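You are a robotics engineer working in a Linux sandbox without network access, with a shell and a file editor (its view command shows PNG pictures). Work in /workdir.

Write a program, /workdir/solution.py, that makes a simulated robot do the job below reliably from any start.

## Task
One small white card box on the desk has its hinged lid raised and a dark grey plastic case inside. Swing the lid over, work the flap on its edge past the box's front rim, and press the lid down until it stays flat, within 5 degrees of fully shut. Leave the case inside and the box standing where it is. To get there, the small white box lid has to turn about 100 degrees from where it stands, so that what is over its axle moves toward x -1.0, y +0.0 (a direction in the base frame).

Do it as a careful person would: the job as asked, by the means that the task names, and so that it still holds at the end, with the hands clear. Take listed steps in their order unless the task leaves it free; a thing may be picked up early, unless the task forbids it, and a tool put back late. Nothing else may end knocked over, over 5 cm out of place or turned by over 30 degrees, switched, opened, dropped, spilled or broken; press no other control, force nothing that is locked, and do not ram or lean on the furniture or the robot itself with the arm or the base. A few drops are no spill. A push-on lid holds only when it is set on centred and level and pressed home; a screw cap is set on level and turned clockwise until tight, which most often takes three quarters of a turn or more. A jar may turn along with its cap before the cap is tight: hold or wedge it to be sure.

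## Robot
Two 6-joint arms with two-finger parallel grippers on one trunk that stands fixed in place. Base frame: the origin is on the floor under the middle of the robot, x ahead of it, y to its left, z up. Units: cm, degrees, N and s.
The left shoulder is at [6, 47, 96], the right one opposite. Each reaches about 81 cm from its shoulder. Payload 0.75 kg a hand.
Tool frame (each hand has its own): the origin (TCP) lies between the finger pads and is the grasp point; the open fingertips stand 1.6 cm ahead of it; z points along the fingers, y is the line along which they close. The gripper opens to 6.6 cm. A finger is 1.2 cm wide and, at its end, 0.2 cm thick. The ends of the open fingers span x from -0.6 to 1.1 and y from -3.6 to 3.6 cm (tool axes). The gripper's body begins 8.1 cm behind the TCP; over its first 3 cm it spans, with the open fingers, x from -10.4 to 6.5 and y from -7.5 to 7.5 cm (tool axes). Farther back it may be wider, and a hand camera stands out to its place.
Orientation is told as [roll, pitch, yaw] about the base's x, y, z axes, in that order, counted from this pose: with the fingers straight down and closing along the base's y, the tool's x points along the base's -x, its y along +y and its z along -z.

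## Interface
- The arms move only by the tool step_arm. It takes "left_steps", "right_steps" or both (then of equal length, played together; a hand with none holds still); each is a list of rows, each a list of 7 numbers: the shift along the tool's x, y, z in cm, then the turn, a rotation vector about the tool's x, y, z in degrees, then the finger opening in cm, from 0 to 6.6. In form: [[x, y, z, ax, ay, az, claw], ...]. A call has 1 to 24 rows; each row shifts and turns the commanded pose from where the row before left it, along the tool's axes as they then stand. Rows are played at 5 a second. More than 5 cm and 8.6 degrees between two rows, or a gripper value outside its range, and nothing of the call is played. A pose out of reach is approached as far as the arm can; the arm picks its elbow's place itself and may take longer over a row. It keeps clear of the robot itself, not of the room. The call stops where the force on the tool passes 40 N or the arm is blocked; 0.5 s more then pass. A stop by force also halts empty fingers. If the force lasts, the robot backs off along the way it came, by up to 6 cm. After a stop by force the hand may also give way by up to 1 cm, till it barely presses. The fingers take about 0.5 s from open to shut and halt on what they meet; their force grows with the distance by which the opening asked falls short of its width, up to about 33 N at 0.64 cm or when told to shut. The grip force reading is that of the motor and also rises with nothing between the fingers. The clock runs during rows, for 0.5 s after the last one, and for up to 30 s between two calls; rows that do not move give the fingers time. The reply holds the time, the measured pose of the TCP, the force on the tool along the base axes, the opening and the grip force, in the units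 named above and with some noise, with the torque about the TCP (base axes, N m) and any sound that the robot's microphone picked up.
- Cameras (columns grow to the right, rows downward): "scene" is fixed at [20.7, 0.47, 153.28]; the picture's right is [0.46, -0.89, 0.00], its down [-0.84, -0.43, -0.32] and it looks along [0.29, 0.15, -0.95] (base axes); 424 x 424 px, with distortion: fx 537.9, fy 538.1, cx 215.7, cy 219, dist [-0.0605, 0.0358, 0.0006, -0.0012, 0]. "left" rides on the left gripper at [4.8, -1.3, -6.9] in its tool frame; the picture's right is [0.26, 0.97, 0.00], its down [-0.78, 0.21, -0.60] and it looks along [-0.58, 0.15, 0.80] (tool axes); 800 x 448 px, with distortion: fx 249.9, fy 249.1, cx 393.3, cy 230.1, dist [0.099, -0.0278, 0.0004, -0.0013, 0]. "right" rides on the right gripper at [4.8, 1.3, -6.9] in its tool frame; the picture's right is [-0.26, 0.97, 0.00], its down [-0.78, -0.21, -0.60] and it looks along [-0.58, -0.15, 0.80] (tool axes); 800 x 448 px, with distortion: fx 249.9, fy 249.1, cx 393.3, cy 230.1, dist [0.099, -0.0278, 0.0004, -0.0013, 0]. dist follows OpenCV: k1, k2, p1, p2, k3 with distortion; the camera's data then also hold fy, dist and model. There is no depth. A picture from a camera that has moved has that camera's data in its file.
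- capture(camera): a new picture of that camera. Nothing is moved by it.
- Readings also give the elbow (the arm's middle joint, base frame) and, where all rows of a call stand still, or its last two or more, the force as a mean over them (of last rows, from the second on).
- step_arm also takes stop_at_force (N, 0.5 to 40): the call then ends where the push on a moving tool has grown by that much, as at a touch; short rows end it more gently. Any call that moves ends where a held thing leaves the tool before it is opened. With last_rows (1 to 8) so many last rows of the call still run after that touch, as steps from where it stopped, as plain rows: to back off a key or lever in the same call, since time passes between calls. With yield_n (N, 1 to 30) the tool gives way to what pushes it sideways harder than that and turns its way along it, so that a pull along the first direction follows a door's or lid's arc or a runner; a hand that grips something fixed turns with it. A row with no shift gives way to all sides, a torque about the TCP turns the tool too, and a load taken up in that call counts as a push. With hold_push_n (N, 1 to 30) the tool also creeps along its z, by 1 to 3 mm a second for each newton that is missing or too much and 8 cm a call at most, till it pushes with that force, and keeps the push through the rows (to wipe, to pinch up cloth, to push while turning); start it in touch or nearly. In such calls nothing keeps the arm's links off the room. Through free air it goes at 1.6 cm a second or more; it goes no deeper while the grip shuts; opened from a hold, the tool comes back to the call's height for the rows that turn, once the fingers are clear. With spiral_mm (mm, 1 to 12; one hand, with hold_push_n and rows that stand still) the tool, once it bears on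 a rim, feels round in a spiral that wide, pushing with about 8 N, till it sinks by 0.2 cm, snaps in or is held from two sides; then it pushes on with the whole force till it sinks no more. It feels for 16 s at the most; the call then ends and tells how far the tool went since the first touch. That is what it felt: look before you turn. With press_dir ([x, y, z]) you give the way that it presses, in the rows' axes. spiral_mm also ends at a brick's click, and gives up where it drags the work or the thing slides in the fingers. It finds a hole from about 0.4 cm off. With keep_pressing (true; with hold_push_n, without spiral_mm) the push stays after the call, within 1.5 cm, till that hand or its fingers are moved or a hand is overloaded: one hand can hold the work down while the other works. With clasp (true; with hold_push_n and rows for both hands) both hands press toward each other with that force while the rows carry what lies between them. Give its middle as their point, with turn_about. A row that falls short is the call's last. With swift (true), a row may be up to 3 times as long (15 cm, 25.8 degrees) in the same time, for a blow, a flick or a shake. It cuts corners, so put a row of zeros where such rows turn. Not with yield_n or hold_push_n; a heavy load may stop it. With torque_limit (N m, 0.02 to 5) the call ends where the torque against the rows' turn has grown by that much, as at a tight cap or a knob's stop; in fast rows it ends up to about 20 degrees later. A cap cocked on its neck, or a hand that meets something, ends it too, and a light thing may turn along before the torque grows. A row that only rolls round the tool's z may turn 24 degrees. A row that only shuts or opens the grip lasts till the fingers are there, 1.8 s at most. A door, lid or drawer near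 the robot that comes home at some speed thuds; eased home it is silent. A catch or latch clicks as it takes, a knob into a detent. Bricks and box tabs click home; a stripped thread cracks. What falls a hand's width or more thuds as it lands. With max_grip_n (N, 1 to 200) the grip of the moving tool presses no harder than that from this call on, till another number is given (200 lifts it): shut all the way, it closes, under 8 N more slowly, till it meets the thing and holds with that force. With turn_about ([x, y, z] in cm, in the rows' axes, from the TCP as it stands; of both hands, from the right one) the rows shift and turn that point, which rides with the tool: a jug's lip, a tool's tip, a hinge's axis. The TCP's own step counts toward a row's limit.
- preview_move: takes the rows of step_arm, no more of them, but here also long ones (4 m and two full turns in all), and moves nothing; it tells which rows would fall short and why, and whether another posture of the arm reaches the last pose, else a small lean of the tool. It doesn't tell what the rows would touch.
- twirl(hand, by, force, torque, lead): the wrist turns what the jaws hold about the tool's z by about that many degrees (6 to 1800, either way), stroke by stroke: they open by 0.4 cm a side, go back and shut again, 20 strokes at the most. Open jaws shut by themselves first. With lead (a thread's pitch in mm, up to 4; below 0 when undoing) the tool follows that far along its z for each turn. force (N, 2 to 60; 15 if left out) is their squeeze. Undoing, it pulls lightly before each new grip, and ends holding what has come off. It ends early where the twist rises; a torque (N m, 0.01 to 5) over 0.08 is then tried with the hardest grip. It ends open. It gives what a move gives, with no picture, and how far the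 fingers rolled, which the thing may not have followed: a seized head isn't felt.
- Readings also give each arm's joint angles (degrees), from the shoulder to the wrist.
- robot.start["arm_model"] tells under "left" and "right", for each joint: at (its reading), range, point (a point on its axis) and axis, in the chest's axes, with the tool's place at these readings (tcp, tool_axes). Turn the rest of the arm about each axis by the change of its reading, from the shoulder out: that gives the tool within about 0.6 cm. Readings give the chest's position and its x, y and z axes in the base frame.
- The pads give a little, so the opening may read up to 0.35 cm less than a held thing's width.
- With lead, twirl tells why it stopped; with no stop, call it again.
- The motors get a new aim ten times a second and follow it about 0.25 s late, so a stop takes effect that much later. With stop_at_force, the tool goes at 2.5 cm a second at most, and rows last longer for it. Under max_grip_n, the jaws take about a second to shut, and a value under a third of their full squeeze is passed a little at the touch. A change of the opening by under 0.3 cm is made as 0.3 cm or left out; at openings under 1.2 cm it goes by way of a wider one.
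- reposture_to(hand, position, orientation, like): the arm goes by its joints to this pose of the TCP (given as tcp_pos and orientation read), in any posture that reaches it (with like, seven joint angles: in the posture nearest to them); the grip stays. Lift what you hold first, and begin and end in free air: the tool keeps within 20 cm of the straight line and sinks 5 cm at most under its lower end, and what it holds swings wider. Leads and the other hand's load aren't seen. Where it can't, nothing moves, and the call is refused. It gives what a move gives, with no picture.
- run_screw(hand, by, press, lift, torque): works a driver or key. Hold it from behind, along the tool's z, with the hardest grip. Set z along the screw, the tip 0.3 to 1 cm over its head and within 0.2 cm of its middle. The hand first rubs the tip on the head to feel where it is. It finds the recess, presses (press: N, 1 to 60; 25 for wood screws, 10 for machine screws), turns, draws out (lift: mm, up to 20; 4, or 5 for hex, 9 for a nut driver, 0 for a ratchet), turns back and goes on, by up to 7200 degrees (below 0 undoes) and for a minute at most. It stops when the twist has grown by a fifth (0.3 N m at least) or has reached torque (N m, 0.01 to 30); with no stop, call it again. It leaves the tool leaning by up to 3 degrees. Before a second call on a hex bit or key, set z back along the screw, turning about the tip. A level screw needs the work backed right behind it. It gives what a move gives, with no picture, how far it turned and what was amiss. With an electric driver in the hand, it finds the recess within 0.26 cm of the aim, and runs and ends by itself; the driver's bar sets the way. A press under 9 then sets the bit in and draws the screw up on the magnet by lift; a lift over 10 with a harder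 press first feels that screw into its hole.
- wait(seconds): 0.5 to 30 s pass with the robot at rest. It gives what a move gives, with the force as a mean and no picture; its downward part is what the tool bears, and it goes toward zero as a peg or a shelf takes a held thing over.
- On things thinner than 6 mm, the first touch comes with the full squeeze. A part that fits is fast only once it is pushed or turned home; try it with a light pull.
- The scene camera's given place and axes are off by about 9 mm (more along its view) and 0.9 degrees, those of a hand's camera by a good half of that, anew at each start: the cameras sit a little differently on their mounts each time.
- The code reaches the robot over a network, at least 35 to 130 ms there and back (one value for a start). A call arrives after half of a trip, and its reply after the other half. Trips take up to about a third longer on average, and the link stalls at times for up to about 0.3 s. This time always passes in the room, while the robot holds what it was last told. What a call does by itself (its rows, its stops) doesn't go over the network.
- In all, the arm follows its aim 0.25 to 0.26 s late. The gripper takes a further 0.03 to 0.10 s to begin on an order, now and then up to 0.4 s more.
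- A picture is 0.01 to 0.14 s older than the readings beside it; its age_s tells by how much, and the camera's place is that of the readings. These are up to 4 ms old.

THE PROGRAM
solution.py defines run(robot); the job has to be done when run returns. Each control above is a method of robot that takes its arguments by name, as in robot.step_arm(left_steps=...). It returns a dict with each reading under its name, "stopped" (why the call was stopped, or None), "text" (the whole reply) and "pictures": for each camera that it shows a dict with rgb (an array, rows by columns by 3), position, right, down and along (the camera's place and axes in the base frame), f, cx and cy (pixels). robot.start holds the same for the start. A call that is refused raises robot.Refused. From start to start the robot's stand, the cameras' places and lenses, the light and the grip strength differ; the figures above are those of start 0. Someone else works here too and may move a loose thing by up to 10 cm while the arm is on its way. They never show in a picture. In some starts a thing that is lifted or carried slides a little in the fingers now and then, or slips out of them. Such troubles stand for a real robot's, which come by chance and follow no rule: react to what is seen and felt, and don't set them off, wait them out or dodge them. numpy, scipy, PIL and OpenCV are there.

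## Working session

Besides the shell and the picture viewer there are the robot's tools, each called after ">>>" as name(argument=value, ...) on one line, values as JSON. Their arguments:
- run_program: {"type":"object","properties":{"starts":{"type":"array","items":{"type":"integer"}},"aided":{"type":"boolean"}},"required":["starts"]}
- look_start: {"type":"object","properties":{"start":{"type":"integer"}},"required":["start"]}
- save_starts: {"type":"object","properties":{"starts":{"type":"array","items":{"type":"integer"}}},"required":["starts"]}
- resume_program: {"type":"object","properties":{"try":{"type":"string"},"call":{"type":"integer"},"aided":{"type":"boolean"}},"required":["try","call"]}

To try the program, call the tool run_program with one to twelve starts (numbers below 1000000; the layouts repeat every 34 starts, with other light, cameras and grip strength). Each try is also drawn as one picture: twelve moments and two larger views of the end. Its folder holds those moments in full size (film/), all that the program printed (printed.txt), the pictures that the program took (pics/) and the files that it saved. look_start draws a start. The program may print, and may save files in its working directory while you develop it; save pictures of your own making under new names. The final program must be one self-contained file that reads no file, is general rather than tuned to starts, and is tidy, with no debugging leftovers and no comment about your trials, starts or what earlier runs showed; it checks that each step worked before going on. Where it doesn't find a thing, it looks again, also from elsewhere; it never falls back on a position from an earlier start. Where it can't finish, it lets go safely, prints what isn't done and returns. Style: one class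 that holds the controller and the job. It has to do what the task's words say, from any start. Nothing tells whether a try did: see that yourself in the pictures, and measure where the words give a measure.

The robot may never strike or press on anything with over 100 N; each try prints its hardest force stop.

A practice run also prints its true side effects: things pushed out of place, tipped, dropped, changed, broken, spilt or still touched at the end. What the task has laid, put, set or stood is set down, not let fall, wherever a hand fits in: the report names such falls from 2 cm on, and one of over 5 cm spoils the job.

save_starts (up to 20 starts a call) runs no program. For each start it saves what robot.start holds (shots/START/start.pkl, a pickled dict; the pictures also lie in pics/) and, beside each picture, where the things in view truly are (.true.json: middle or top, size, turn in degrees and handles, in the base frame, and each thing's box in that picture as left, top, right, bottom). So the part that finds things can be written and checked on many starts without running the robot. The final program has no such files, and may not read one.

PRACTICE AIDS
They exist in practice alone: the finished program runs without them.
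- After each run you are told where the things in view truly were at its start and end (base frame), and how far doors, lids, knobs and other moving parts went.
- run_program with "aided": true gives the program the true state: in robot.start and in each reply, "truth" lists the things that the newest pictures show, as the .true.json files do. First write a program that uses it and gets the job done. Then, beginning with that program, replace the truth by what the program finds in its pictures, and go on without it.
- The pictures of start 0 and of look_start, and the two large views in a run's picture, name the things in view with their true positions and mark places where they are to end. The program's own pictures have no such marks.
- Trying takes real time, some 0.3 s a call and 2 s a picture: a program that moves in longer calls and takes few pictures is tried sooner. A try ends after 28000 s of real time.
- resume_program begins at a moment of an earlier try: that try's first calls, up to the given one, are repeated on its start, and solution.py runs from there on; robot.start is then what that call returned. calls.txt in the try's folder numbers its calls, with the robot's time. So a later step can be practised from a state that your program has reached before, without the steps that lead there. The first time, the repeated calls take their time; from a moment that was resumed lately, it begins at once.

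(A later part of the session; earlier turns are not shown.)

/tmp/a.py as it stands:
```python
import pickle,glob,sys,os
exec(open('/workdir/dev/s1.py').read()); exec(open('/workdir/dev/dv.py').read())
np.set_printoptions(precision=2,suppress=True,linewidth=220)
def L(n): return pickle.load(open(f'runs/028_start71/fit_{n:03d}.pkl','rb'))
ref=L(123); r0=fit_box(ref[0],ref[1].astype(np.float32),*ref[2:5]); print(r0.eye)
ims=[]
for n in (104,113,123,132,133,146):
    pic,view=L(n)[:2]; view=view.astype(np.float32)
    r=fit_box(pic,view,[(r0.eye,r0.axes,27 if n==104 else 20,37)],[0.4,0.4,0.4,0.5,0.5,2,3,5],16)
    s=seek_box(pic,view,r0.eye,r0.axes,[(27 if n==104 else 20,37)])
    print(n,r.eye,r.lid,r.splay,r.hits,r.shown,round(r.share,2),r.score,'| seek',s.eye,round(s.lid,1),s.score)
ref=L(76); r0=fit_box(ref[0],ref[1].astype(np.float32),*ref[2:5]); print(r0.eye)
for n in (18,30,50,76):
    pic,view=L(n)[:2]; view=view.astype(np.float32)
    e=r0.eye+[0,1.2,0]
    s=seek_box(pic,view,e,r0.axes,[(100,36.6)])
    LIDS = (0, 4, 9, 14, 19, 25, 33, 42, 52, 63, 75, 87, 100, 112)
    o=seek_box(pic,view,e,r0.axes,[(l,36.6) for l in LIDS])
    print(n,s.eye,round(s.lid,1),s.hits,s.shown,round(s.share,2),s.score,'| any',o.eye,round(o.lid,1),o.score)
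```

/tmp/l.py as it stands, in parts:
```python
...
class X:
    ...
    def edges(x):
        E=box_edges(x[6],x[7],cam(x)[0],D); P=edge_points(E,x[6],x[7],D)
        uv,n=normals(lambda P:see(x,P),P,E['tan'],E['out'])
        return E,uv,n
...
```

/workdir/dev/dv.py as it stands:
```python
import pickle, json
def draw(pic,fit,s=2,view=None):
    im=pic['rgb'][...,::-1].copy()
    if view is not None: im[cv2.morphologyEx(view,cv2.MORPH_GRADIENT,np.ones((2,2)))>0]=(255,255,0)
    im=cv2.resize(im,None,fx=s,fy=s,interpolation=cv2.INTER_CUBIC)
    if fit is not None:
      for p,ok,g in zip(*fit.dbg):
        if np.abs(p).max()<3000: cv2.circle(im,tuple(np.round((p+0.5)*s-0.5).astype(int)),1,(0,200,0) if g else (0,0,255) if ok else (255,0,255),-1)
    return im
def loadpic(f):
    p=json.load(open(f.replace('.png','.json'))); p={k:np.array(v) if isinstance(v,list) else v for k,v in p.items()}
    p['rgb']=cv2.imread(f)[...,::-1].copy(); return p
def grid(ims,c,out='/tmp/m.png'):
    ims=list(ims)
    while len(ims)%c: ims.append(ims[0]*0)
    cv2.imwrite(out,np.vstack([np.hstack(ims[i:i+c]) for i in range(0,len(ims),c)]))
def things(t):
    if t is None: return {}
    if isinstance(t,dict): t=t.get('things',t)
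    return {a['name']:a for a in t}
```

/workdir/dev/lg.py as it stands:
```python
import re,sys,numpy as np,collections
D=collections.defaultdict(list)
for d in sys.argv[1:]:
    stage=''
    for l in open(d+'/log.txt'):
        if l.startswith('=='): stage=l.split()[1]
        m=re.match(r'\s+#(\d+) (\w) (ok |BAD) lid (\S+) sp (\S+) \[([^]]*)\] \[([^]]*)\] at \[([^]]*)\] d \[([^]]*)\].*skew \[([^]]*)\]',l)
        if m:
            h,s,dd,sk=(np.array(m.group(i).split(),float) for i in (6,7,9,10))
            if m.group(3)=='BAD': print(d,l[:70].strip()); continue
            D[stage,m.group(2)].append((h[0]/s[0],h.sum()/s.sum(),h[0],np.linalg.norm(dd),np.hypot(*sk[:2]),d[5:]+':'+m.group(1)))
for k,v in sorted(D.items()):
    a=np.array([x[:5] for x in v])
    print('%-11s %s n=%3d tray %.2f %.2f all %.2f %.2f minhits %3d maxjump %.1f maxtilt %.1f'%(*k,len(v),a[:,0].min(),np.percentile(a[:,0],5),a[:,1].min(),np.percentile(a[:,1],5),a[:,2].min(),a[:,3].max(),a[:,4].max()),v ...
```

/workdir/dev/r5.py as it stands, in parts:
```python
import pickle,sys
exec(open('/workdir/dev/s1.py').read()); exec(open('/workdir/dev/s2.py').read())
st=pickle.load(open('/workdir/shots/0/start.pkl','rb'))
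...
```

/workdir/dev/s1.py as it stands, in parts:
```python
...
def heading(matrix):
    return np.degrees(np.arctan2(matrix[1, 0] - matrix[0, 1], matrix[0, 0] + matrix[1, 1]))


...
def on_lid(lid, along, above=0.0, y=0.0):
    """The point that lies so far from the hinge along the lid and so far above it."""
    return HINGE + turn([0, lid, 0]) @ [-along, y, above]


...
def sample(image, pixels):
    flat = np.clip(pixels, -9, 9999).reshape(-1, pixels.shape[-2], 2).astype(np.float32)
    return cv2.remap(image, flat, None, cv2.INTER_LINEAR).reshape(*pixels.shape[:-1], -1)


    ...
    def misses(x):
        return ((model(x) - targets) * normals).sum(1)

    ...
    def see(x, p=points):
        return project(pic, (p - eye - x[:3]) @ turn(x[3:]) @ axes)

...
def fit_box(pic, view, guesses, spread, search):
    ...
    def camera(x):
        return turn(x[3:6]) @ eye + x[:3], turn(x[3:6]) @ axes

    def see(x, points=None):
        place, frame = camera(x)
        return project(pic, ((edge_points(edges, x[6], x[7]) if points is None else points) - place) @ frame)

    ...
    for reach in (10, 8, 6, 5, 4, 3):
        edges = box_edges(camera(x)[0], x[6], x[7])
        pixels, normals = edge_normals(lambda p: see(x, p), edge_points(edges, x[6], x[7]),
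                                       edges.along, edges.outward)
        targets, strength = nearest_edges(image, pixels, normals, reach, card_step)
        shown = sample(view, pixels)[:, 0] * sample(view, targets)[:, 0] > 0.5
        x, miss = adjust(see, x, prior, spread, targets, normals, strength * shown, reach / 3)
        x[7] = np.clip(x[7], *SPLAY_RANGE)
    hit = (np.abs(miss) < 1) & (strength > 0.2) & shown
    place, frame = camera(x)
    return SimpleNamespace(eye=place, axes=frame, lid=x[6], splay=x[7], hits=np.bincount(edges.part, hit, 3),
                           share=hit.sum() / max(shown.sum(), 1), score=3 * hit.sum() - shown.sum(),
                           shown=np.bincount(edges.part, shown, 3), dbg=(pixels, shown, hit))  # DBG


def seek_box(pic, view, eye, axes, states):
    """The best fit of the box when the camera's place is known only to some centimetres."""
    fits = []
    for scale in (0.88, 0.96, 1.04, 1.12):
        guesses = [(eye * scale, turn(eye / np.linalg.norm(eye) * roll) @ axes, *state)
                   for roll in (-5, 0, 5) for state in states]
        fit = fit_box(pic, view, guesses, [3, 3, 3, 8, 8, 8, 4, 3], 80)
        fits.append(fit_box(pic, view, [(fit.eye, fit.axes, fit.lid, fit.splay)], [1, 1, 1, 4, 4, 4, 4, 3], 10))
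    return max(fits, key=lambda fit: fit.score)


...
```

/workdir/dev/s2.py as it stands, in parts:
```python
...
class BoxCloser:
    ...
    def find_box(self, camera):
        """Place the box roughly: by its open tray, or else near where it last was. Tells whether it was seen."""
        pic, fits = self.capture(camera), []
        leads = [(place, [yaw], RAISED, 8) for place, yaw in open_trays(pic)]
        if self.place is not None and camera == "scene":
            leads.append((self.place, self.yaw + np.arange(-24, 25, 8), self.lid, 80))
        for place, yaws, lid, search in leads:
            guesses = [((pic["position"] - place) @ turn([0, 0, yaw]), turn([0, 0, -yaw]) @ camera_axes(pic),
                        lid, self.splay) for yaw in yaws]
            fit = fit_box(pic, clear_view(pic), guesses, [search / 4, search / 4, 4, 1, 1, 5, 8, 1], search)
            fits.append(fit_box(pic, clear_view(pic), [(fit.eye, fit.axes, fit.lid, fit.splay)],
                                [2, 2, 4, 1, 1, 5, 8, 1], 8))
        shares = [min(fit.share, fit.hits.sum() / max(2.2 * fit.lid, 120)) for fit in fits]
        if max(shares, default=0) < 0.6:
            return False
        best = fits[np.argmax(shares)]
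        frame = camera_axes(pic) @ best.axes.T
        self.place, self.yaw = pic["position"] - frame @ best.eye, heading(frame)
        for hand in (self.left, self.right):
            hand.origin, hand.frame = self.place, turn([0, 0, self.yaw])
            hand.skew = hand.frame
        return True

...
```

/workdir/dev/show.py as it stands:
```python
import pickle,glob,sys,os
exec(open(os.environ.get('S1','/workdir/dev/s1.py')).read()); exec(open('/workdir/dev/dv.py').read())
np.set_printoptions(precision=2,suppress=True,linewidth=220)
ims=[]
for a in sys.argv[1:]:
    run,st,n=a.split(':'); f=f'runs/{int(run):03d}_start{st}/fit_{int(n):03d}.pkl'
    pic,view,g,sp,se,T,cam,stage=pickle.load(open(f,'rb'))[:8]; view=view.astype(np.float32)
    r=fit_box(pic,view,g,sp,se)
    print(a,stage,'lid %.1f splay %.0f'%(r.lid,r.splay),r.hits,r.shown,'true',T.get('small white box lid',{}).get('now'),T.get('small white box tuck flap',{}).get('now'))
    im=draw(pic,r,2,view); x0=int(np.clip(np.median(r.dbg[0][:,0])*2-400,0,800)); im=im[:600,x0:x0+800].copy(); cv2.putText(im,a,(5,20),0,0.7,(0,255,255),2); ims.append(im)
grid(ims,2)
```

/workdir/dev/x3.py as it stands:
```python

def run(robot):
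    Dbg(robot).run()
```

```bash
cd /workdir; python3 - <<'E'
s=open('dev/s1.py').read()
old=s[s.index("    hit = (np.abs(miss) < 1) & (strength > 0.2) & shown\n    place, frame = camera(x)"):s.index("def seek_box")]
new='''    hit = (np.abs(miss) < 1) & (strength > 0.2) & shown
    # A lid that lies over the tray shows its white top; dark spots there count as misses.
    top = see(x, np.array([on_lid(x[6], along, 0, y) for along in range(1, 6) for y in range(-3, 4)]))
    dark = (sample(image, top).mean(-1) < 135) & (sample(view, top)[:, 0] > 0.5) & (x[6] < 45)
    count, (place, frame) = shown.sum() + 3 * dark.sum(), camera(x)
    return SimpleNamespace(eye=place, axes=frame, lid=x[6], splay=x[7], hits=np.bincount(edges.part, hit, 3),
                           shown=np.bincount(edges.part, shown, 3), dbg=(pixels, shown, hit),  # DBG
                           share=hit.sum() / max(count, 1), score=3 * hit.sum() - count)


'''
s=s.replace(old,new); open('dev/s1.py','w').write(s)
s=open('dev/s2.py').read()
s=s.replace("""        self.place, self.yaw = pic["position"] - frame @ best.eye, heading(frame)
""","""        self.place, self.yaw, self.lid = pic["position"] - frame @ best.eye, heading(frame), best.lid
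""")
open('dev/s2.py','w').write(s)
E
python3 /tmp/a.py; dev/mk.sh s1.py s2.py dv.py dbg.py x3.py
```

```text
[-10.68 -11.15  10.8 ]
104 [-10.63 -11.13  10.89] 27.30248067457036 36.47360439112972 [97. 34. 25.] [112.  66.  45.] 0.7 245 | seek [-10.6  -11.15  10.81] 27.2 239
113 [-10.65 -11.18  10.79] 19.996000920236742 36.93896109775593 [94. 50. 32.] [106.  67.  43.] 0.81 312 | seek [-10.63 -11.2   10.75] 20.0 312
123 [-10.7  -11.13  10.83] 20.025010402681616 38.133473553963846 [96. 42. 31.] [105.  67.  42.] 0.79 293 | seek [-10.71 -11.11  10.84] 20.0 302
132 [-10.66 -11.07  10.68] 19.75513476767575 37.711923517460875 [68. 41. 31.] [102.  67.  42.] 0.66 209 | seek [-10.68 -11.01  10.64] 19.7 214
133 [-10.74 -10.99  10.67] 19.796637740054628 37.36799509250869 [79. 42. 31.] [101.  68.  41.] 0.72 246 | seek [-10.77 -10.93  10.64] 19.7 244
146 [-10.8  -10.98  10.74] 19.97105921874028 37.43975770411233 [95. 42. 32.] [101.  68.  41.] 0.8 297 | seek [-10.83 -10.94  10.75] 20.0 288
[-11.4  -11.54  17.06]
18 [-11.35 -11.72  16.88] 102.1 [111.   2.  37.] [166.  29.  41.] 0.64 214 | any [-11.7  -11.61  16.7 ] 105.2 321
30 [-11.83 -11.41  17.06] 98.2 [135.  13.  28.] [147.  27.  40.] 0.82 314 | any [-11.83 -11.41  17.05] 98.2 314
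50 [-11.78 -11.66  17.11] 98.7 [145.  17.  28.] [157.  29.  41.] 0.84 343 | any [-11.77 -11.67  17.1 ] 98.7 343
76 [-11.42 -11.54  17.07] 98.7 [150.  23.  31.] [159.  29.  41.] 0.89 383 | any [-11.42 -11.53  17.07] 98.7 383
```

>>> run_program(starts=[71,40,33], aided=true)

```text
start 71: the program ran to its end; ended at 188 s after 95 calls; force stops 0; side effects: none; picture: runs/029_start71/film.png
truly, at the start (base frame, cm): small white box lid middle [54.0, 6.1, 76.4], turned to 99.6 degrees (shut 0.0, open 150.0); small white box tuck flap middle [54.1, 6.1, 79.5], turned to -36.6 degrees (shut -40.0, open 20.0); board case middle [50.5, 6.0, 72.0], turned -90.0 degrees; small white box middle [50.4, 6.0, 71.9], turned -90.0 degrees; brown camera box middle [55.5, 5.1, 73.0], turned -91.0 degrees; brown camera box lid middle [57.0, 5.1, 73.0], turned to -0.0 degrees (shut 0.0, open 150.0); right ear cup middle [66.7, 3.1, 75.6], turned to 0.0 degrees (shut 0.0, open 25.0); headphones middle [69.6, -3.9, 74.4], turned -90.0 degrees; desk crank middle [40.7, 9.6, 60.2], turned to -0.0 degrees (shut 0.0, open 14400.0); left ear cup middle [72.5, 3.1, 75.6], turned to -0.0 degrees (shut 0.0, open -25.0); computer mouse middle [45.8, 35.5, 59.0], turned -77.0 degrees; headphone pouch middle [74.5, 0.9, 71.2], turned -90.0 degrees; mouse mat middle [48.9, 35.4, 56.9], turned -90.0 degrees
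truly, at the end (base frame, cm): small white box lid middle [50.2, 5.8, 73.3], turned to -0.0 degrees (shut 0.0, open 150.0); small white box middle [50.2, 5.8, 71.9], turned -86.0 degrees; brown camera box middle [55.7, 2.8, 73.0], turned -81.0 degrees; brown camera box lid middle [57.2, 3.1, 73.0], turned to -0.0 degrees (shut 0.0, open 150.0); computer mouse middle [45.8, 35.5, 59.0], turned -77.0 degrees; desk crank middle [40.7, 9.6, 60.2], turned to -0.0 degrees (shut 0.0, open 14400.0)
truly, parts that move: small white box lid turns from 0 (shut) to 150 (open) degrees: 99.6 at the start, -0 to 99.6 on the way, -0 at the end; small white box tuck flap turns from -40 (shut) to 20 (open) degrees: -36.6 at the start, -36.9 to 19.6 on the way, -0.2 at the end; brown camera box lid turns from 0 (shut) to 150 (open) degrees: -0 at the start, -0 to -0 on the way, -0 at the end; right ear cup turns from 0 (shut) to 25 (open) degrees: 0 at the start, 0 to 0 on the way, 0 at the end; desk crank turns from 0 (shut) to 14400 (open) degrees: -0 at the start, -0 to -0 on the way, -0 at the end; left ear cup turns from 0 (shut) to -25 (open) degrees: -0 at the start, -0 to -0 on the way, -0 at the end; right key slides from 0 (shut) to 4 (open) mm: -0 at the start, -0 to -0 on the way, -0 at the end; down key slides from 0 (shut) to 4 (open) mm: -0 at the start, -0 to -0 on the way, -0 at the end
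surve  99.5/37 (99.6/-36.6); swing  18.7/36 (19.1/-36.9); tuck_  13.1/-11 (9.4/18.0); Drawing back: the right camera does not show the box where it was.
[ ([70, 110, 0], [74, 111, 1]) ([70, 78, 3], [73, 78, 43]) ] surve  5.0/-3 (4.7/3.5); surve  -0.4/-3 (-0.0/None); The box is shut: its flap is inside and its lid 0.0 degrees from flat.

start 40: the program ran to its end; ended at 107 s after 76 calls; force stops 0; side effects: none; picture: runs/029_start40/film.png
truly, at the start (base frame, cm): small white box lid middle [54.0, 6.1, 76.4], turned to 99.6 degrees (shut 0.0, open 150.0); small white box tuck flap middle [54.1, 6.1, 79.5], turned to -36.6 degrees (shut -40.0, open 20.0); board case middle [50.5, 6.0, 72.0], turned -90.0 degrees; small white box middle [50.4, 6.0, 71.9], turned -90.0 degrees; brown camera box middle [55.5, 5.1, 73.0], turned -91.0 degrees; brown camera box lid middle [57.0, 5.1, 73.0], turned to -0.0 degrees (shut 0.0, open 150.0); desk crank middle [40.7, 9.6, 60.2], turned to -0.0 degrees (shut 0.0, open 14400.0); right ear cup middle [66.7, 3.1, 75.6], turned to 0.0 degrees (shut 0.0, open 25.0); computer mouse middle [45.8, 35.5, 59.0], turned -77.0 degrees; mouse mat middle [48.9, 35.4, 56.9], turned -90.0 degrees; headphones middle [69.6, -3.9, 74.4], turned -90.0 degrees; left ear cup middle [72.5, 3.1, 75.6], turned to -0.0 degrees (shut 0.0, open -25.0); right speaker grille middle [81.1, 28.3, 84.9], turned -91.0 degrees; right key middle [39.6, 47.0, 59.3], slid to -0.0 (shut 0.0, open 0.4)
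truly, at the end (base frame, cm): small white box lid middle [50.4, 6.0, 73.3], turned to -0.0 degrees (shut 0.0, open 150.0); small white box middle [50.4, 6.0, 71.9], turned -87.0 degrees; brown camera box middle [55.5, 5.1, 73.0], turned -91.0 degrees; brown camera box lid middle [57.0, 5.1, 73.0], turned to -0.0 degrees (shut 0.0, open 150.0); computer mouse middle [45.8, 35.5, 59.0], turned -77.0 degrees; desk crank middle [40.7, 9.6, 60.2], turned to -0.0 degrees (shut 0.0, open 14400.0)
truly, parts that move: small white box lid turns from 0 (shut) to 150 (open) degrees: 99.6 at the start, -0 to 99.6 on the way, -0 at the end; small white box tuck flap turns from -40 (shut) to 20 (open) degrees: -36.6 at the start, -36.9 to 20 on the way, -0.2 at the end; brown camera box lid turns from 0 (shut) to 150 (open) degrees: -0 at the start, -0 to -0 on the way, -0 at the end; desk crank turns from 0 (shut) to 14400 (open) degrees: -0 at the start, -0 to -0 on the way, -0 at the end; right ear cup turns from 0 (shut) to 25 (open) degrees: 0 at the start, 0 to 0 on the way, 0 at the end; left ear cup turns from 0 (shut) to -25 (open) degrees: -0 at the start, -0 to -0 on the way, -0 at the end; right key slides from 0 (shut) to 4 (open) mm: -0 at the start, -0 to -0 on the way, -0 at the end; down key slides from 0 (shut) to 4 (open) mm: -0 at the start, -0 to -0 on the way, -0 at the end
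surve  100.1/37 (99.6/-36.6); swing  20.4/38 (20.5/-36.9); tuck_  14.5/-20 (14.0/20.0); [ ([68, 124, 0], [71, 124, 1]) ([67, 91, 2], [70, 91, 42]) ] surve  4.5/-3 (3.9/3.0); surve  -0.0/-3 (-0.0/-0.2); The box is shut: its flap is inside and its lid 0.0 degrees from flat.

start 33: the program ran to its end; ended at 109 s after 78 calls; force stops 0; side effects: none; picture: runs/029_start33/film.png
truly, at the start (base frame, cm): small white box lid middle [49.0, 1.1, 76.4], turned to 99.6 degrees (shut 0.0, open 150.0); small white box tuck flap middle [49.1, 1.1, 79.5], turned to -36.6 degrees (shut -40.0, open 20.0); board case middle [45.5, 1.0, 72.0], turned -90.0 degrees; small white box middle [45.4, 1.0, 71.9], turned -90.0 degrees; right ear cup middle [61.7, -1.9, 75.6], turned to 0.0 degrees (shut 0.0, open 25.0); desk crank middle [35.7, 4.6, 60.2], turned to -0.0 degrees (shut 0.0, open 14400.0); left ear cup middle [67.5, -1.9, 75.6], turned to -0.0 degrees (shut 0.0, open -25.0); right speaker grille middle [76.1, 23.3, 84.9], turned -91.0 degrees; headphones middle [64.6, -8.9, 74.4], turned -90.0 degrees; computer mouse middle [40.8, 30.5, 59.0], turned -77.0 degrees; mouse mat middle [43.9, 30.4, 56.9], turned -90.0 degrees; headphone pouch middle [69.5, -4.2, 71.2], turned -90.0 degrees
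truly, at the end (base frame, cm): small white box lid middle [45.8, 1.2, 73.4], turned to 1.1 degrees (shut 0.0, open 150.0); board case middle [46.0, 1.1, 72.0], turned -88.0 degrees; small white box middle [45.8, 1.2, 71.9], turned -88.0 degrees; brown camera box middle [50.5, 0.1, 73.0], turned -91.0 degrees; computer mouse middle [40.8, 30.5, 59.0], turned -77.0 degrees; wooden writing slope middle [50.7, 57.4, 74.1], turned -89.0 degrees; brown camera box lid middle [52.0, 0.1, 73.0], turned to -0.0 degrees (shut 0.0, open 150.0); right speaker grille middle [76.1, 23.3, 84.9], turned -91.0 degrees; headphones middle [64.6, -8.9, 74.4], turned -90.0 degrees; mouse mat middle [43.9, 30.4, 56.9], turned -90.0 degrees; right ear cup middle [61.7, -1.9, 75.6], turned to 0.0 degrees (shut 0.0, open 25.0)
truly, parts that move: small white box lid turns from 0 (shut) to 150 (open) degrees: 99.6 at the start, 1.1 to 99.6 on the way, 1.1 at the end; small white box tuck flap turns from -40 (shut) to 20 (open) degrees: -36.6 at the start, -36.9 to 20 on the way, 0.9 at the end; right ear cup turns from 0 (shut) to 25 (open) degrees: 0 at the start, 0 to 0 on the way, 0 at the end; desk crank turns from 0 (shut) to 14400 (open) degrees: -0 at the start, -0 to -0 on the way, -0 at the end; left ear cup turns from 0 (shut) to -25 (open) degrees: -0 at the start, -0 to -0 on the way, -0 at the end; right key slides from 0 (shut) to 4 (open) mm: -0 at the start, -0 to -0 on the way, -0 at the end; down key slides from 0 (shut) to 4 (open) mm: -0 at the start, -0 to -0 on the way, -0 at the end; left key slides from 0 (shut) to 4 (open) mm: -0 at the start, -0 to -0 on the way, -0 at the end
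surve  99.9/37 (99.6/-36.6); swing  20.8/35 (20.7/-36.9); tuck_  14.4/-20 (13.7/20.0); [ ([67, 129, 0], [75, 129, 1]) ([66, 96, 1], [74, 96, 42]) ] surve  6.1/-3 (5.4/3.9); surve  0.8/-3 (1.1/0.9); The box is shut: its flap is inside and its lid 0.8 degrees from flat.
```

```bash
cd /workdir; cut -c1-215 runs/029_start71/log.txt | sed -e 's/  */ /g'
```

```text
== search
== withdraw
scene True [50. 5.7 70.5] 0.2 TRUE [50.4, 6.0, 71.9] -90.0 lid 99.6 splay 36.6
== take_posts
t=8.2 r -> [-9. -3. 12.] err [ 0.08 -0.15 0.28] 
t=12.0 l -> [ 1. 16. 12.] err [-0.18 0.03 -0.04] 
stance right 0
t=13.7 r -> [-8. -3.5 11.5] err [-0.08 0.17 0.08] 
 #14 r ok lid 92.6 sp 39 [98 44 37] [143 64 40] at [-7.74 -4.19 10.25] d [ 0.39 -0.23 -0.97] skew [0.9 0.3 0.8] fits 16 TRUE [50.4, 6.0, 71.9] -90.0 lid 99.6 splay 36.6
stance right 0
t=22.5 r -> [-8. -3.5 6.5] err [ 0. -0.13 -0.08] 
stance left 0
t=24.4 l -> [-1. 10. 12.] err [-0.18 -0.02 -0.04] 
 #20 l ok lid 99.4 sp 32 [104 94 17] [115 94 17] at [-1.69 9.91 13.25] d [-0.51 -0.06 1.3 ] skew [1.5 1.4 1. ] fits 8 TRUE [50.4, 6.0, 71.9] -90.0 lid 99.6 splay 36.6
stance left 0
t=27.4 l -> [-1. 10. 7.] err [-0.09 -0.11 -0.04] 
== survey
 #32 r ok lid 99.5 sp 33 [150 44 42] [172 44 42] at [-8.19 -5.24 6.47] d [-0.06 -0.88 0.61] skew [ 1. -0.1 1.1] fits 8 TRUE [50.4, 6.0, 71.9] -90.0 lid 99.6 splay 36.6
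 #38 l ok lid 99.2 sp 40 [121 39 42] [147 39 43] at [-0.95 10.11 6.95] d [ 0.14 0.21 -0.01] skew [1.3 1. 0.8] fits 8 TRUE [50.4, 6.0, 71.9] -90.0 lid 99.6 splay 36.6
== swing_lid
t=33.8 l -> [5.95 8.5 7.03] err [-0.2 -0. -0.32] 
 #43 l ok lid 100.8 sp 37 [108 12 0] [124 12 0] at [5.72 8.01 7.02] d [ 0.11 -0.15 -0.02] skew [1.6 0.6 2.1] fits 1 TRUE [50.4, 6.0, 71.9] -90.0 lid 99.6 splay 36.6
t=35.7 l -> [6.15 3. 7.38] err [ 0.05 -0.08 -0.1 ] 
t=40.4 l -> [-0.96 3. 5.88] err [-0.05 0. -0.31] 
 #50 r ok lid 32.0 sp 34 [90 67 23] [129 91 31] at [-8.36 -5.57 6.28] d [-0.05 -0.17 0.13] skew [ 0.5 -0.6 0.5] fits 9 TRUE [50.4, 6.1, 71.9] -90.0 lid 31.9 splay 36.9
t=47.9 l -> [-1.6 2.66 4.99] err [ 0.04 -0.02 0.06] 
 #53 r ok lid 21.2 sp 35 [117 86 29] [120 88 29] at [-8.35 -5.51 6.07] d [ 0.02 0.08 -0.1 ] skew [ 0.5 -0.3 0.9] fits 1 TRUE [50.4, 6.1, 71.9] -90.0 lid 21.4 splay 36.9
t=48.9 l -> [-1.62 2.64 4.89] err [-0.02 0.03 -0.05] 
 #54 r ok lid 18.7 sp 36 [81 86 29] [120 88 29] at [-8.39 -5.58 6.12] d [-0.05 -0.06 0.06] skew [ 0.4 -0.4 0.7] fits 1 TRUE [50.4, 6.1, 71.9] -90.0 lid 19.1 splay 36.9
t=50.5 l -> [-1.65 3.47 6.34] err [ 0.02 -0.06 -0.01] 
== back_box
t=52.2 l -> [3.5 7. 6.5] err [ 0.08 -0.15 0.22] 
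 #63 l ok lid 16.7 sp 36 [66 56 5] [90 87 8] at [3.46 9.84 7.86] d [-0.12 2.99 1.14] skew [7.4 2. 0.7] fits 9 TRUE [50.4, 6.1, 71.9] -90.0 lid 18.7 splay 36.9
t=56.1 l -> [4.4 3.6 1.9] err [-0.03 -0.1 0.09] 
 #64 r ok lid 18.4 sp 36 [117 69 28] [120 88 28] at [-8.33 -5.46 5.92] d [ 0.08 0.14 -0.12] skew [ 0.8 -0.1 1.1] fits 1 TRUE [50.4, 6.1, 71.9] -90.0 lid 18.7 splay 36.9
corner [52.58 11.683 72.383]
t=57.9 l -> [4. 3.6 1.9] err [ 0.07 0.05 -0.23] 
 #65 r ok lid 18.4 sp 36 [122 71 27] [124 86 27] at [-8.36 -5.1 5.91] d [-0.03 0.37 0. ] skew [ 0.7 -0.1 3.2] fits 1 TRUE [50.2, 6.0, 71.9] -87.0 lid 18.7 splay 36.9
corner [52.249 11.719 72.383]
== tuck_flap
t=60.5 r -> [-5.5 0.5 5.5] err [-0.11 -0.21 -0.34] ('L', array([3.95, 3.64, 1.7 ]))
 #66 r ok lid 16.3 sp 37 [50 24 23] [70 46 29] at [-5.41 0.22 5.1 ] d [ 0.2 -0.08 -0.06] skew [ 0.7 -0.4 3.2] fits 9 TRUE [50.1, 6.0, 71.9] -87.0 lid 18.7 splay 36.9
t=64.7 r -> [-4.29 2.6 4.35] err [ 0.07 -0.03 -0.1 ] ('L', array([3.94, 3.6 , 1.77]))
 #75 r ok lid 18.6 sp 37 [46 19 20] [57 39 26] at [-4.16 2.52 4.29] d [ 0.07 -0.05 0.03] s 1.48 o 0.82 skew [ 0.7 -0.7 3. ] fits 9 TRUE [50.1, 6.0, 71.9] -87.0 lid 18.7 splay 36.9
t=66.8 r -> [-3.43 3.15 4.1 ] err [ 0.01 -0.07 0.03] ('L', array([3.93, 3.59, 1.82]))
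 #84 r ok lid 18.9 sp 37 [41 18 19] [52 37 21] at [-3.38 3.09 4.16] d [0.04 0.01 0.03] s 0.95 o 0.24 skew [ 0.8 -1. 2.8] fits 9 TRUE [50.1, 6.0, 71.9] -87.0 lid 18.7 splay 36.9
t=70.2 r -> [-2.8 3.3 3.92] err [-0.11 0.12 -0.18] ('L', array([3.92, 3.56, 1.89]))
 #93 r ok lid 17.7 sp 17 [44 20 18] [50 36 19] at [-2.94 3.39 3.75] d [-0.03 -0.02 0.01] s 0.77 o 0.01 skew [ 0.8 -1.4 2.2] fits 1 TRUE [50.1, 6.0, 71.9] -88.0 lid 16.2 splay 10.8
t=72.2 r -> [-2.45 3.3 3.94] err [-0.3 0.29 -0.33] ('L', array([3.96, 3.57, 1.94]))
 #94 r ok lid 14.4 sp 4 [44 21 19] [49 38 19] at [-2.79 3.51 3.6 ] d [-0.04 -0.07 -0.01] s 0.50 o 0.04 skew [ 0.8 -1.5 1.4] fits 1 TRUE [50.1, 6.1, 71.9] -89.0 lid 12.3 splay -0.5
t=73.5 r -> [-2.35 3.3 3.91] err [-0.36 0.28 -0.23] ('L', array([3.98, 3.6 , 1.99]))
 #95 r ok lid 13.8 sp -7 [44 21 20] [48 37 20] at [-2.73 3.48 3.71] d [-0.03 -0.1 0.03] s 0.30 o 0.10 skew [ 0.7 -1.4 0.7] fits 1 TRUE [50.1, 6.1, 72.0] -90.0 lid 13.8 splay -5.6
t=75.2 r -> [-2.26 3.3 3.88] err [-0.44 0.22 -0.16] ('L', array([4. , 3.59, 2.03]))
 #96 r ok lid 13.9 sp -9 [42 19 20] [48 37 20] at [-2.72 3.49 3.7 ] d [-0.03 -0.03 -0.01] s 0.31 o 0.09 skew [ 0.7 -1.3 0.6] fits 1 TRUE [50.1, 6.1, 72.0] -90.0 lid 13.8 splay -6.8
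t=76.5 r -> [-2.16 3.3 3.85] err [-0.42 0.26 -0.21] ('L', array([3.99, 3.58, 2.08]))
 #97 r ok lid 14.8 sp -20 [46 21 19] [48 35 19] at [-2.62 3.56 3.61] d [-0.04 0. -0.03] s 0.47 o 0.08 skew [ 0.7 -1.1 0.3] fits 1 TRUE [50.1, 6.2, 72.0] -90.0 lid 14.4 splay -19.6
t=79.1 r -> [-2.45 3.3 3.48] err [-0.12 -0.07 -0.45] ('L', array([4.04, 3.56, 2.14]))
 #98 r ok lid 13.1 sp -11 [37 13 18] [43 36 19] at [-2.69 3.29 3.05] d [-0.12 0.07 0.02] s 0.87 o 0.03 skew [ 0.6 -1.3 3.2] fits 9 TRUE [50.4, 6.0, 71.9] -87.0 lid 9.4 splay -18.0
t=88.4 r -> [-2.64 3.3 2.81] err [ 0.03 -0.14 -0.11] ('L', array([4.07, 3.48, 2.32]))
t=92.0 r -> [-3.9 2.9 3.6] err [-0.04 -0.05 -0.59] ('L', array([4.06, 3.47, 2.42]))
t=93.4 l -> [4.3 8. 5. ] err [-0.24 -0.07 -0.15] ('L', array([4.06, 7.93, 4.85]))
== return_to_posts
t=95.2 r -> [-8. -3.5 6.5] err [-0.27 0.25 -0.08] 
t=96.6 l -> [-1. 10. 7.] err [-0.02 -0.03 0.23] 
== survey
 #112 r BAD lid 4.9 sp -11 [19 53 1] [55 67 1] at [-8.39 -3.98 6.05] d [0. 0. 0.] skew [ 0.6 -1.3 3.2] fits 16 TRUE [50.5, 5.9, 71.9] -87.0 lid 4.7 splay -3.5
== search
== withdraw
scene True [50. 5.7 71.4] 3.0 TRUE [50.5, 5.9, 71.9] -87.0 lid 4.7 splay -3.5
== take_posts
stance right 0
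t=127.2 r -> [-8. -3.5 11.5] err [-0.01 0.08 0.21] 
 #130 r ok lid 5.2 sp -11 [62 42 0] [80 87 0] at [-8.04 -4.87 11.71] d [ 0.03 -0.82 0.37] skew [1.1 0.1 4. ] fits 16 TRUE [50.5, 5.9, 71.9] -87.0 lid 4.7 splay -3.5
stance right 0
t=135.9 r -> [-8. -3.5 6.5] err [ 0.06 0.22 -0.1 ] 
stance left 0
t=140.4 l -> [-1. 10. 12.] err [ 0.18 -0.07 0.08] 
 #142 l ok lid 4.4 sp -11 [ 57 104 0] [ 66 129 0] at [-0.89 10.39 12.75] d [-0.08 0.47 0.67] skew [1.4 1.2 3.8] fits 8 TRUE [50.5, 5.9, 71.9] -87.0 lid 4.7 splay -3.5
stance left 0
t=143.2 l -> [-1. 10. 7.] err [ 0.14 -0.13 0.15] 
== survey
 #150 r ok lid 5.0 sp -11 [65 58 1] [80 82 1] at [-7.68 -3.89 6.2 ] d [ 0.2 -0.14 0.15] skew [1.1 0.2 4.3] fits 8 TRUE [50.5, 5.9, 71.9] -87.0 lid 4.7 splay -3.5
 #158 l ok lid 4.3 sp -11 [ 57 116 1] [ 71 131 1] at [-0.71 9.86 7.17] d [ 0.15 -0.01 0.03] skew [1.4 1.3 3.4] fits 8 TRUE [50.5, 5.9, 71.9] -87.0 lid 4.7 splay -3.5
t=147.1 l -> [-2.8 18.5 10. ] err [-0.16 0.01 -0.25] 
== press_lid
t=151.2 r -> [-2.3 0.5 4.4] err [0.19 0.1 0.15] 
 #167 r ok lid 4.0 sp -3 [28 38 0] [28 38 0] at [-2.26 0.6 4.47] d [-0.15 -0. -0.08] s -1.48 o -0.46 skew [1.3 0.2 3.5] fits 1 TRUE [50.5, 5.9, 71.9] -87.0 lid 4.7 splay -3.5
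t=153.4 r -> [-2.3 0.5 3.3] err [0.15 0.06 0.13] 
t=155.4 r -> [-2.3 0.5 3.05] err [0.16 0.06 0.12] 
 #168 r ok lid 3.4 sp -3 [25 37 0] [25 37 0] at [-2.12 0.54 3.18] d [ 0.01 -0.02 0.01] s -0.25 o -0.62 skew [1.2 0.2 3.5] fits 1 TRUE [50.5, 5.9, 71.9] -87.0 lid 3.4 splay -2.7
t=157.5 r -> [-2.3 0.5 2.85] err [ 0.2 0.07 -0.01] ['heard: thud'] 
 #169 r ok lid 1.9 sp -3 [24 28 0] [24 36 0] at [-2.08 0.64 2.82] d [ 0.01 0.07 -0.02] s -0.03 o -0.67 skew [1.3 0.1 3.5] fits 1 TRUE [50.5, 5.9, 71.9] -87.0 lid -0.0 splay nan
t=159.1 r -> [-2.3 0.5 2.7] err [0.3 0.27 0.15] 
 #170 r ok lid 0.3 sp -3 [24 35 0] [24 36 0] at [-2.01 0.71 2.87] d [-0.02 -0.06 0.02] s -0.22 o -0.75 skew [1.2 0.1 3.5] fits 1 TRUE [50.5, 6.0, 71.9] -87.0 lid -0.0 splay nan
t=161.3 r -> [-2.6 0.4 4.2] err [ 0.01 -0.2 -0.84] 
== return_to_posts
t=163.2 r -> [-8. -3.5 6.5] err [-0.14 0.17 0.02] 
t=164.2 l -> [-1. 10. 7.] err [-0.08 -0.23 0.14] 
== survey
 #172 r ok lid -0.4 sp -3 [44 36 0] [51 56 0] at [-7.94 -3.61 6.08] d [ 0.36 0.35 -0.12] skew [1. 0.9 5.3] fits 16 TRUE [50.2, 5.8, 71.9] -86.0 lid -0.0 splay nan
 #188 l ok lid 0.0 sp -3 [ 46 109 0] [ 51 110 0] at [-0.48 10.03 7.17] d [ 0.52 0.23 -0.01] skew [1.7 1.1 4.7] fits 8 TRUE [50.2, 5.8, 71.9] -86.0 lid -0.0 splay nan
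== withdraw
```

View /workdir/runs/029_start71/film.png

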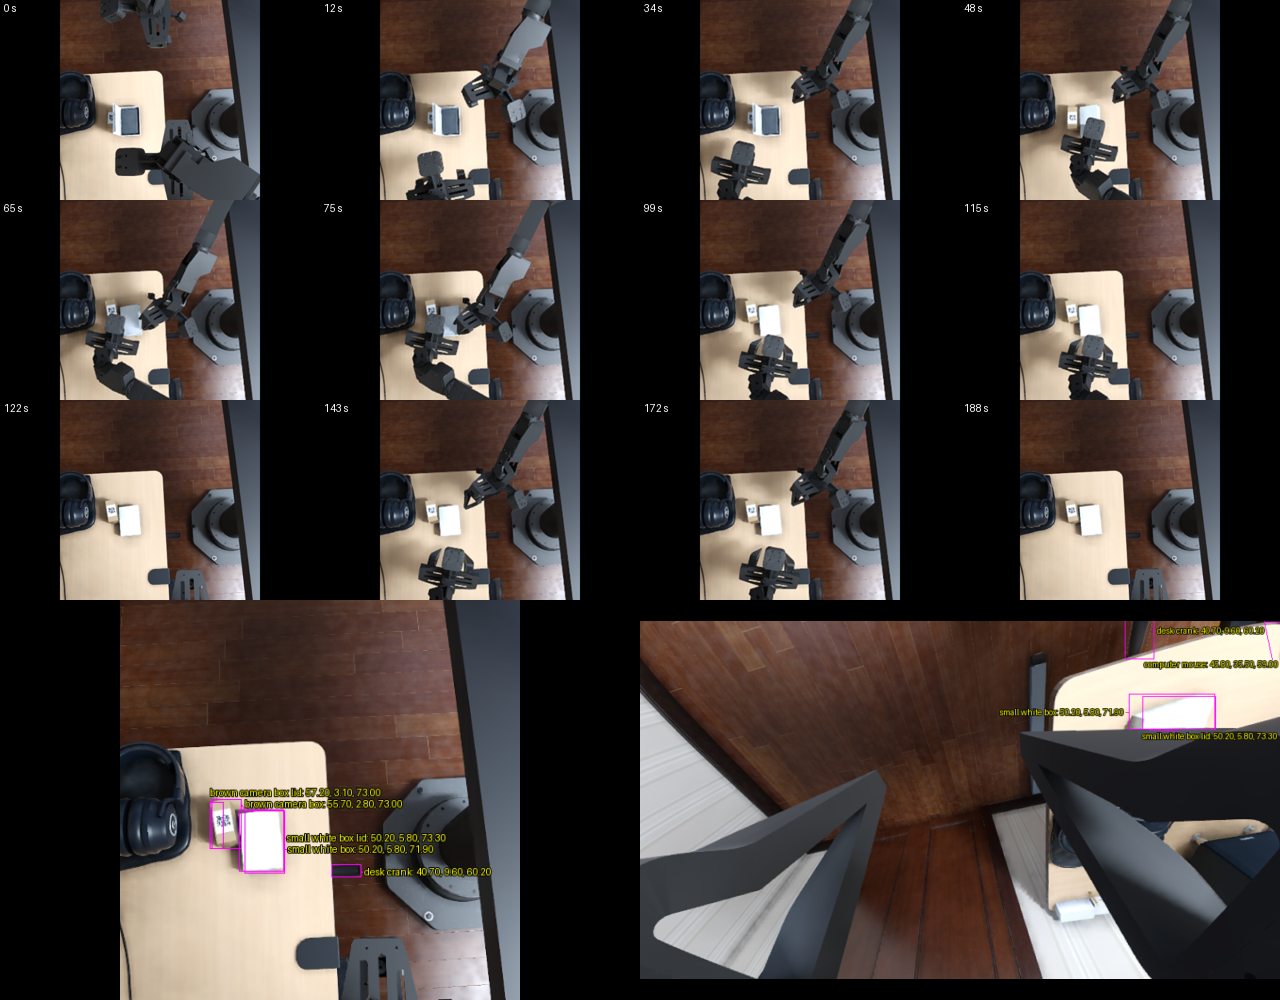

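```bash
cd /workdir; python3 dev/show.py 29:71:63 29:71:112 29:71:14 29:71:98; python3 dev/lg.py runs/029_start{33,40} runs/028_start{77,82,89} runs/026* runs/025*; grep -h "fits 9\|fits 16" runs/029_start{33,40}/log.txt runs/028_start{77,82,89}/log.txt | cut -c1-200
```

```text
29:71:63 back_box lid 16.7 splay 36 [66. 56.  5.] [90. 87.  8.] true 18.7 -36.9
29:71:112 survey lid 4.9 splay -11 [19. 53.  1.] [55. 67.  1.] true 4.7 3.5
29:71:14 take_posts lid 92.6 splay 39 [98. 44. 37.] [143.  64.  40.] true 99.6 -36.6
29:71:98 tuck_flap lid 13.1 splay -11 [37. 13. 18.] [43. 36. 19.] true 9.4 18.0
runs/025_start18 #70 r BAD lid 7.9 sp -3 [15 46  0] [32 68  0] at [-2.25  0.44  4.47]
back_box    l n= 21 tray 0.68 0.84 all 0.75 0.87 minhits  49 maxjump 0.3 maxtilt 4.8 029_start33:38 029_start33:38 025_start23:90
back_box    r n= 66 tray 0.87 0.94 all 0.90 0.92 minhits  77 maxjump 0.2 maxtilt 6.7 025_start23:91 028_start77:43 025_start23:91
press_lid   r n= 57 tray 0.77 0.89 all 0.76 0.83 minhits  21 maxjump 1.2 maxtilt 7.0 028_start89:71 025_start15:68 025_start18:78
survey      l n= 61 tray 0.82 0.89 all 0.88 0.93 minhits  47 maxjump 1.9 maxtilt 4.5 028_start77:34 028_start77:34 025_start23:123
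survey      r n=107 tray 0.75 0.86 all 0.84 0.91 minhits  44 maxjump 2.2 maxtilt 7.4 025_start23:79 026_start18:60 025_start18:58
swing_lid   l n= 20 tray 0.87 0.90 all 0.87 0.90 minhits 116 maxjump 0.4 maxtilt 4.5 026_start23:34 026_start23:34 025_start15:34
swing_lid   r n= 50 tray 0.53 0.89 all 0.62 0.89 minhits  80 maxjump 0.7 maxtilt 6.2 025_start16:35 025_start16:35 025_start20:36
take_posts  l n= 20 tray 0.80 0.83 all 0.87 0.87 minhits 117 maxjump 3.2 maxtilt 4.2 025_start20:16 029_start33:12 029_start33:12
take_posts  r n= 20 tray 0.88 0.89 all 0.89 0.92 minhits  94 maxjump 3.4 maxtilt 7.0 028_start82:10 028_start82:10 026_start19:8
tuck_flap   r n=174 tray 0.65 0.85 all 0.61 0.81 minhits  29 maxjump 0.6 maxtilt 8.3 025_start23:95 025_start23:103 025_start18:49
  #60 r ok  lid 17.8 sp -18 [53 33 25] [64 43 26] at [-2.58  3.62  3.58] d [-0.05  0.21 -0.  ] s 0.80 o 0.09 skew [ 0.4 -1.1  5.3] fits 9 TRUE [50.9, 6.0, 72.0] -86.0 lid 16.6 splay -20.0
```

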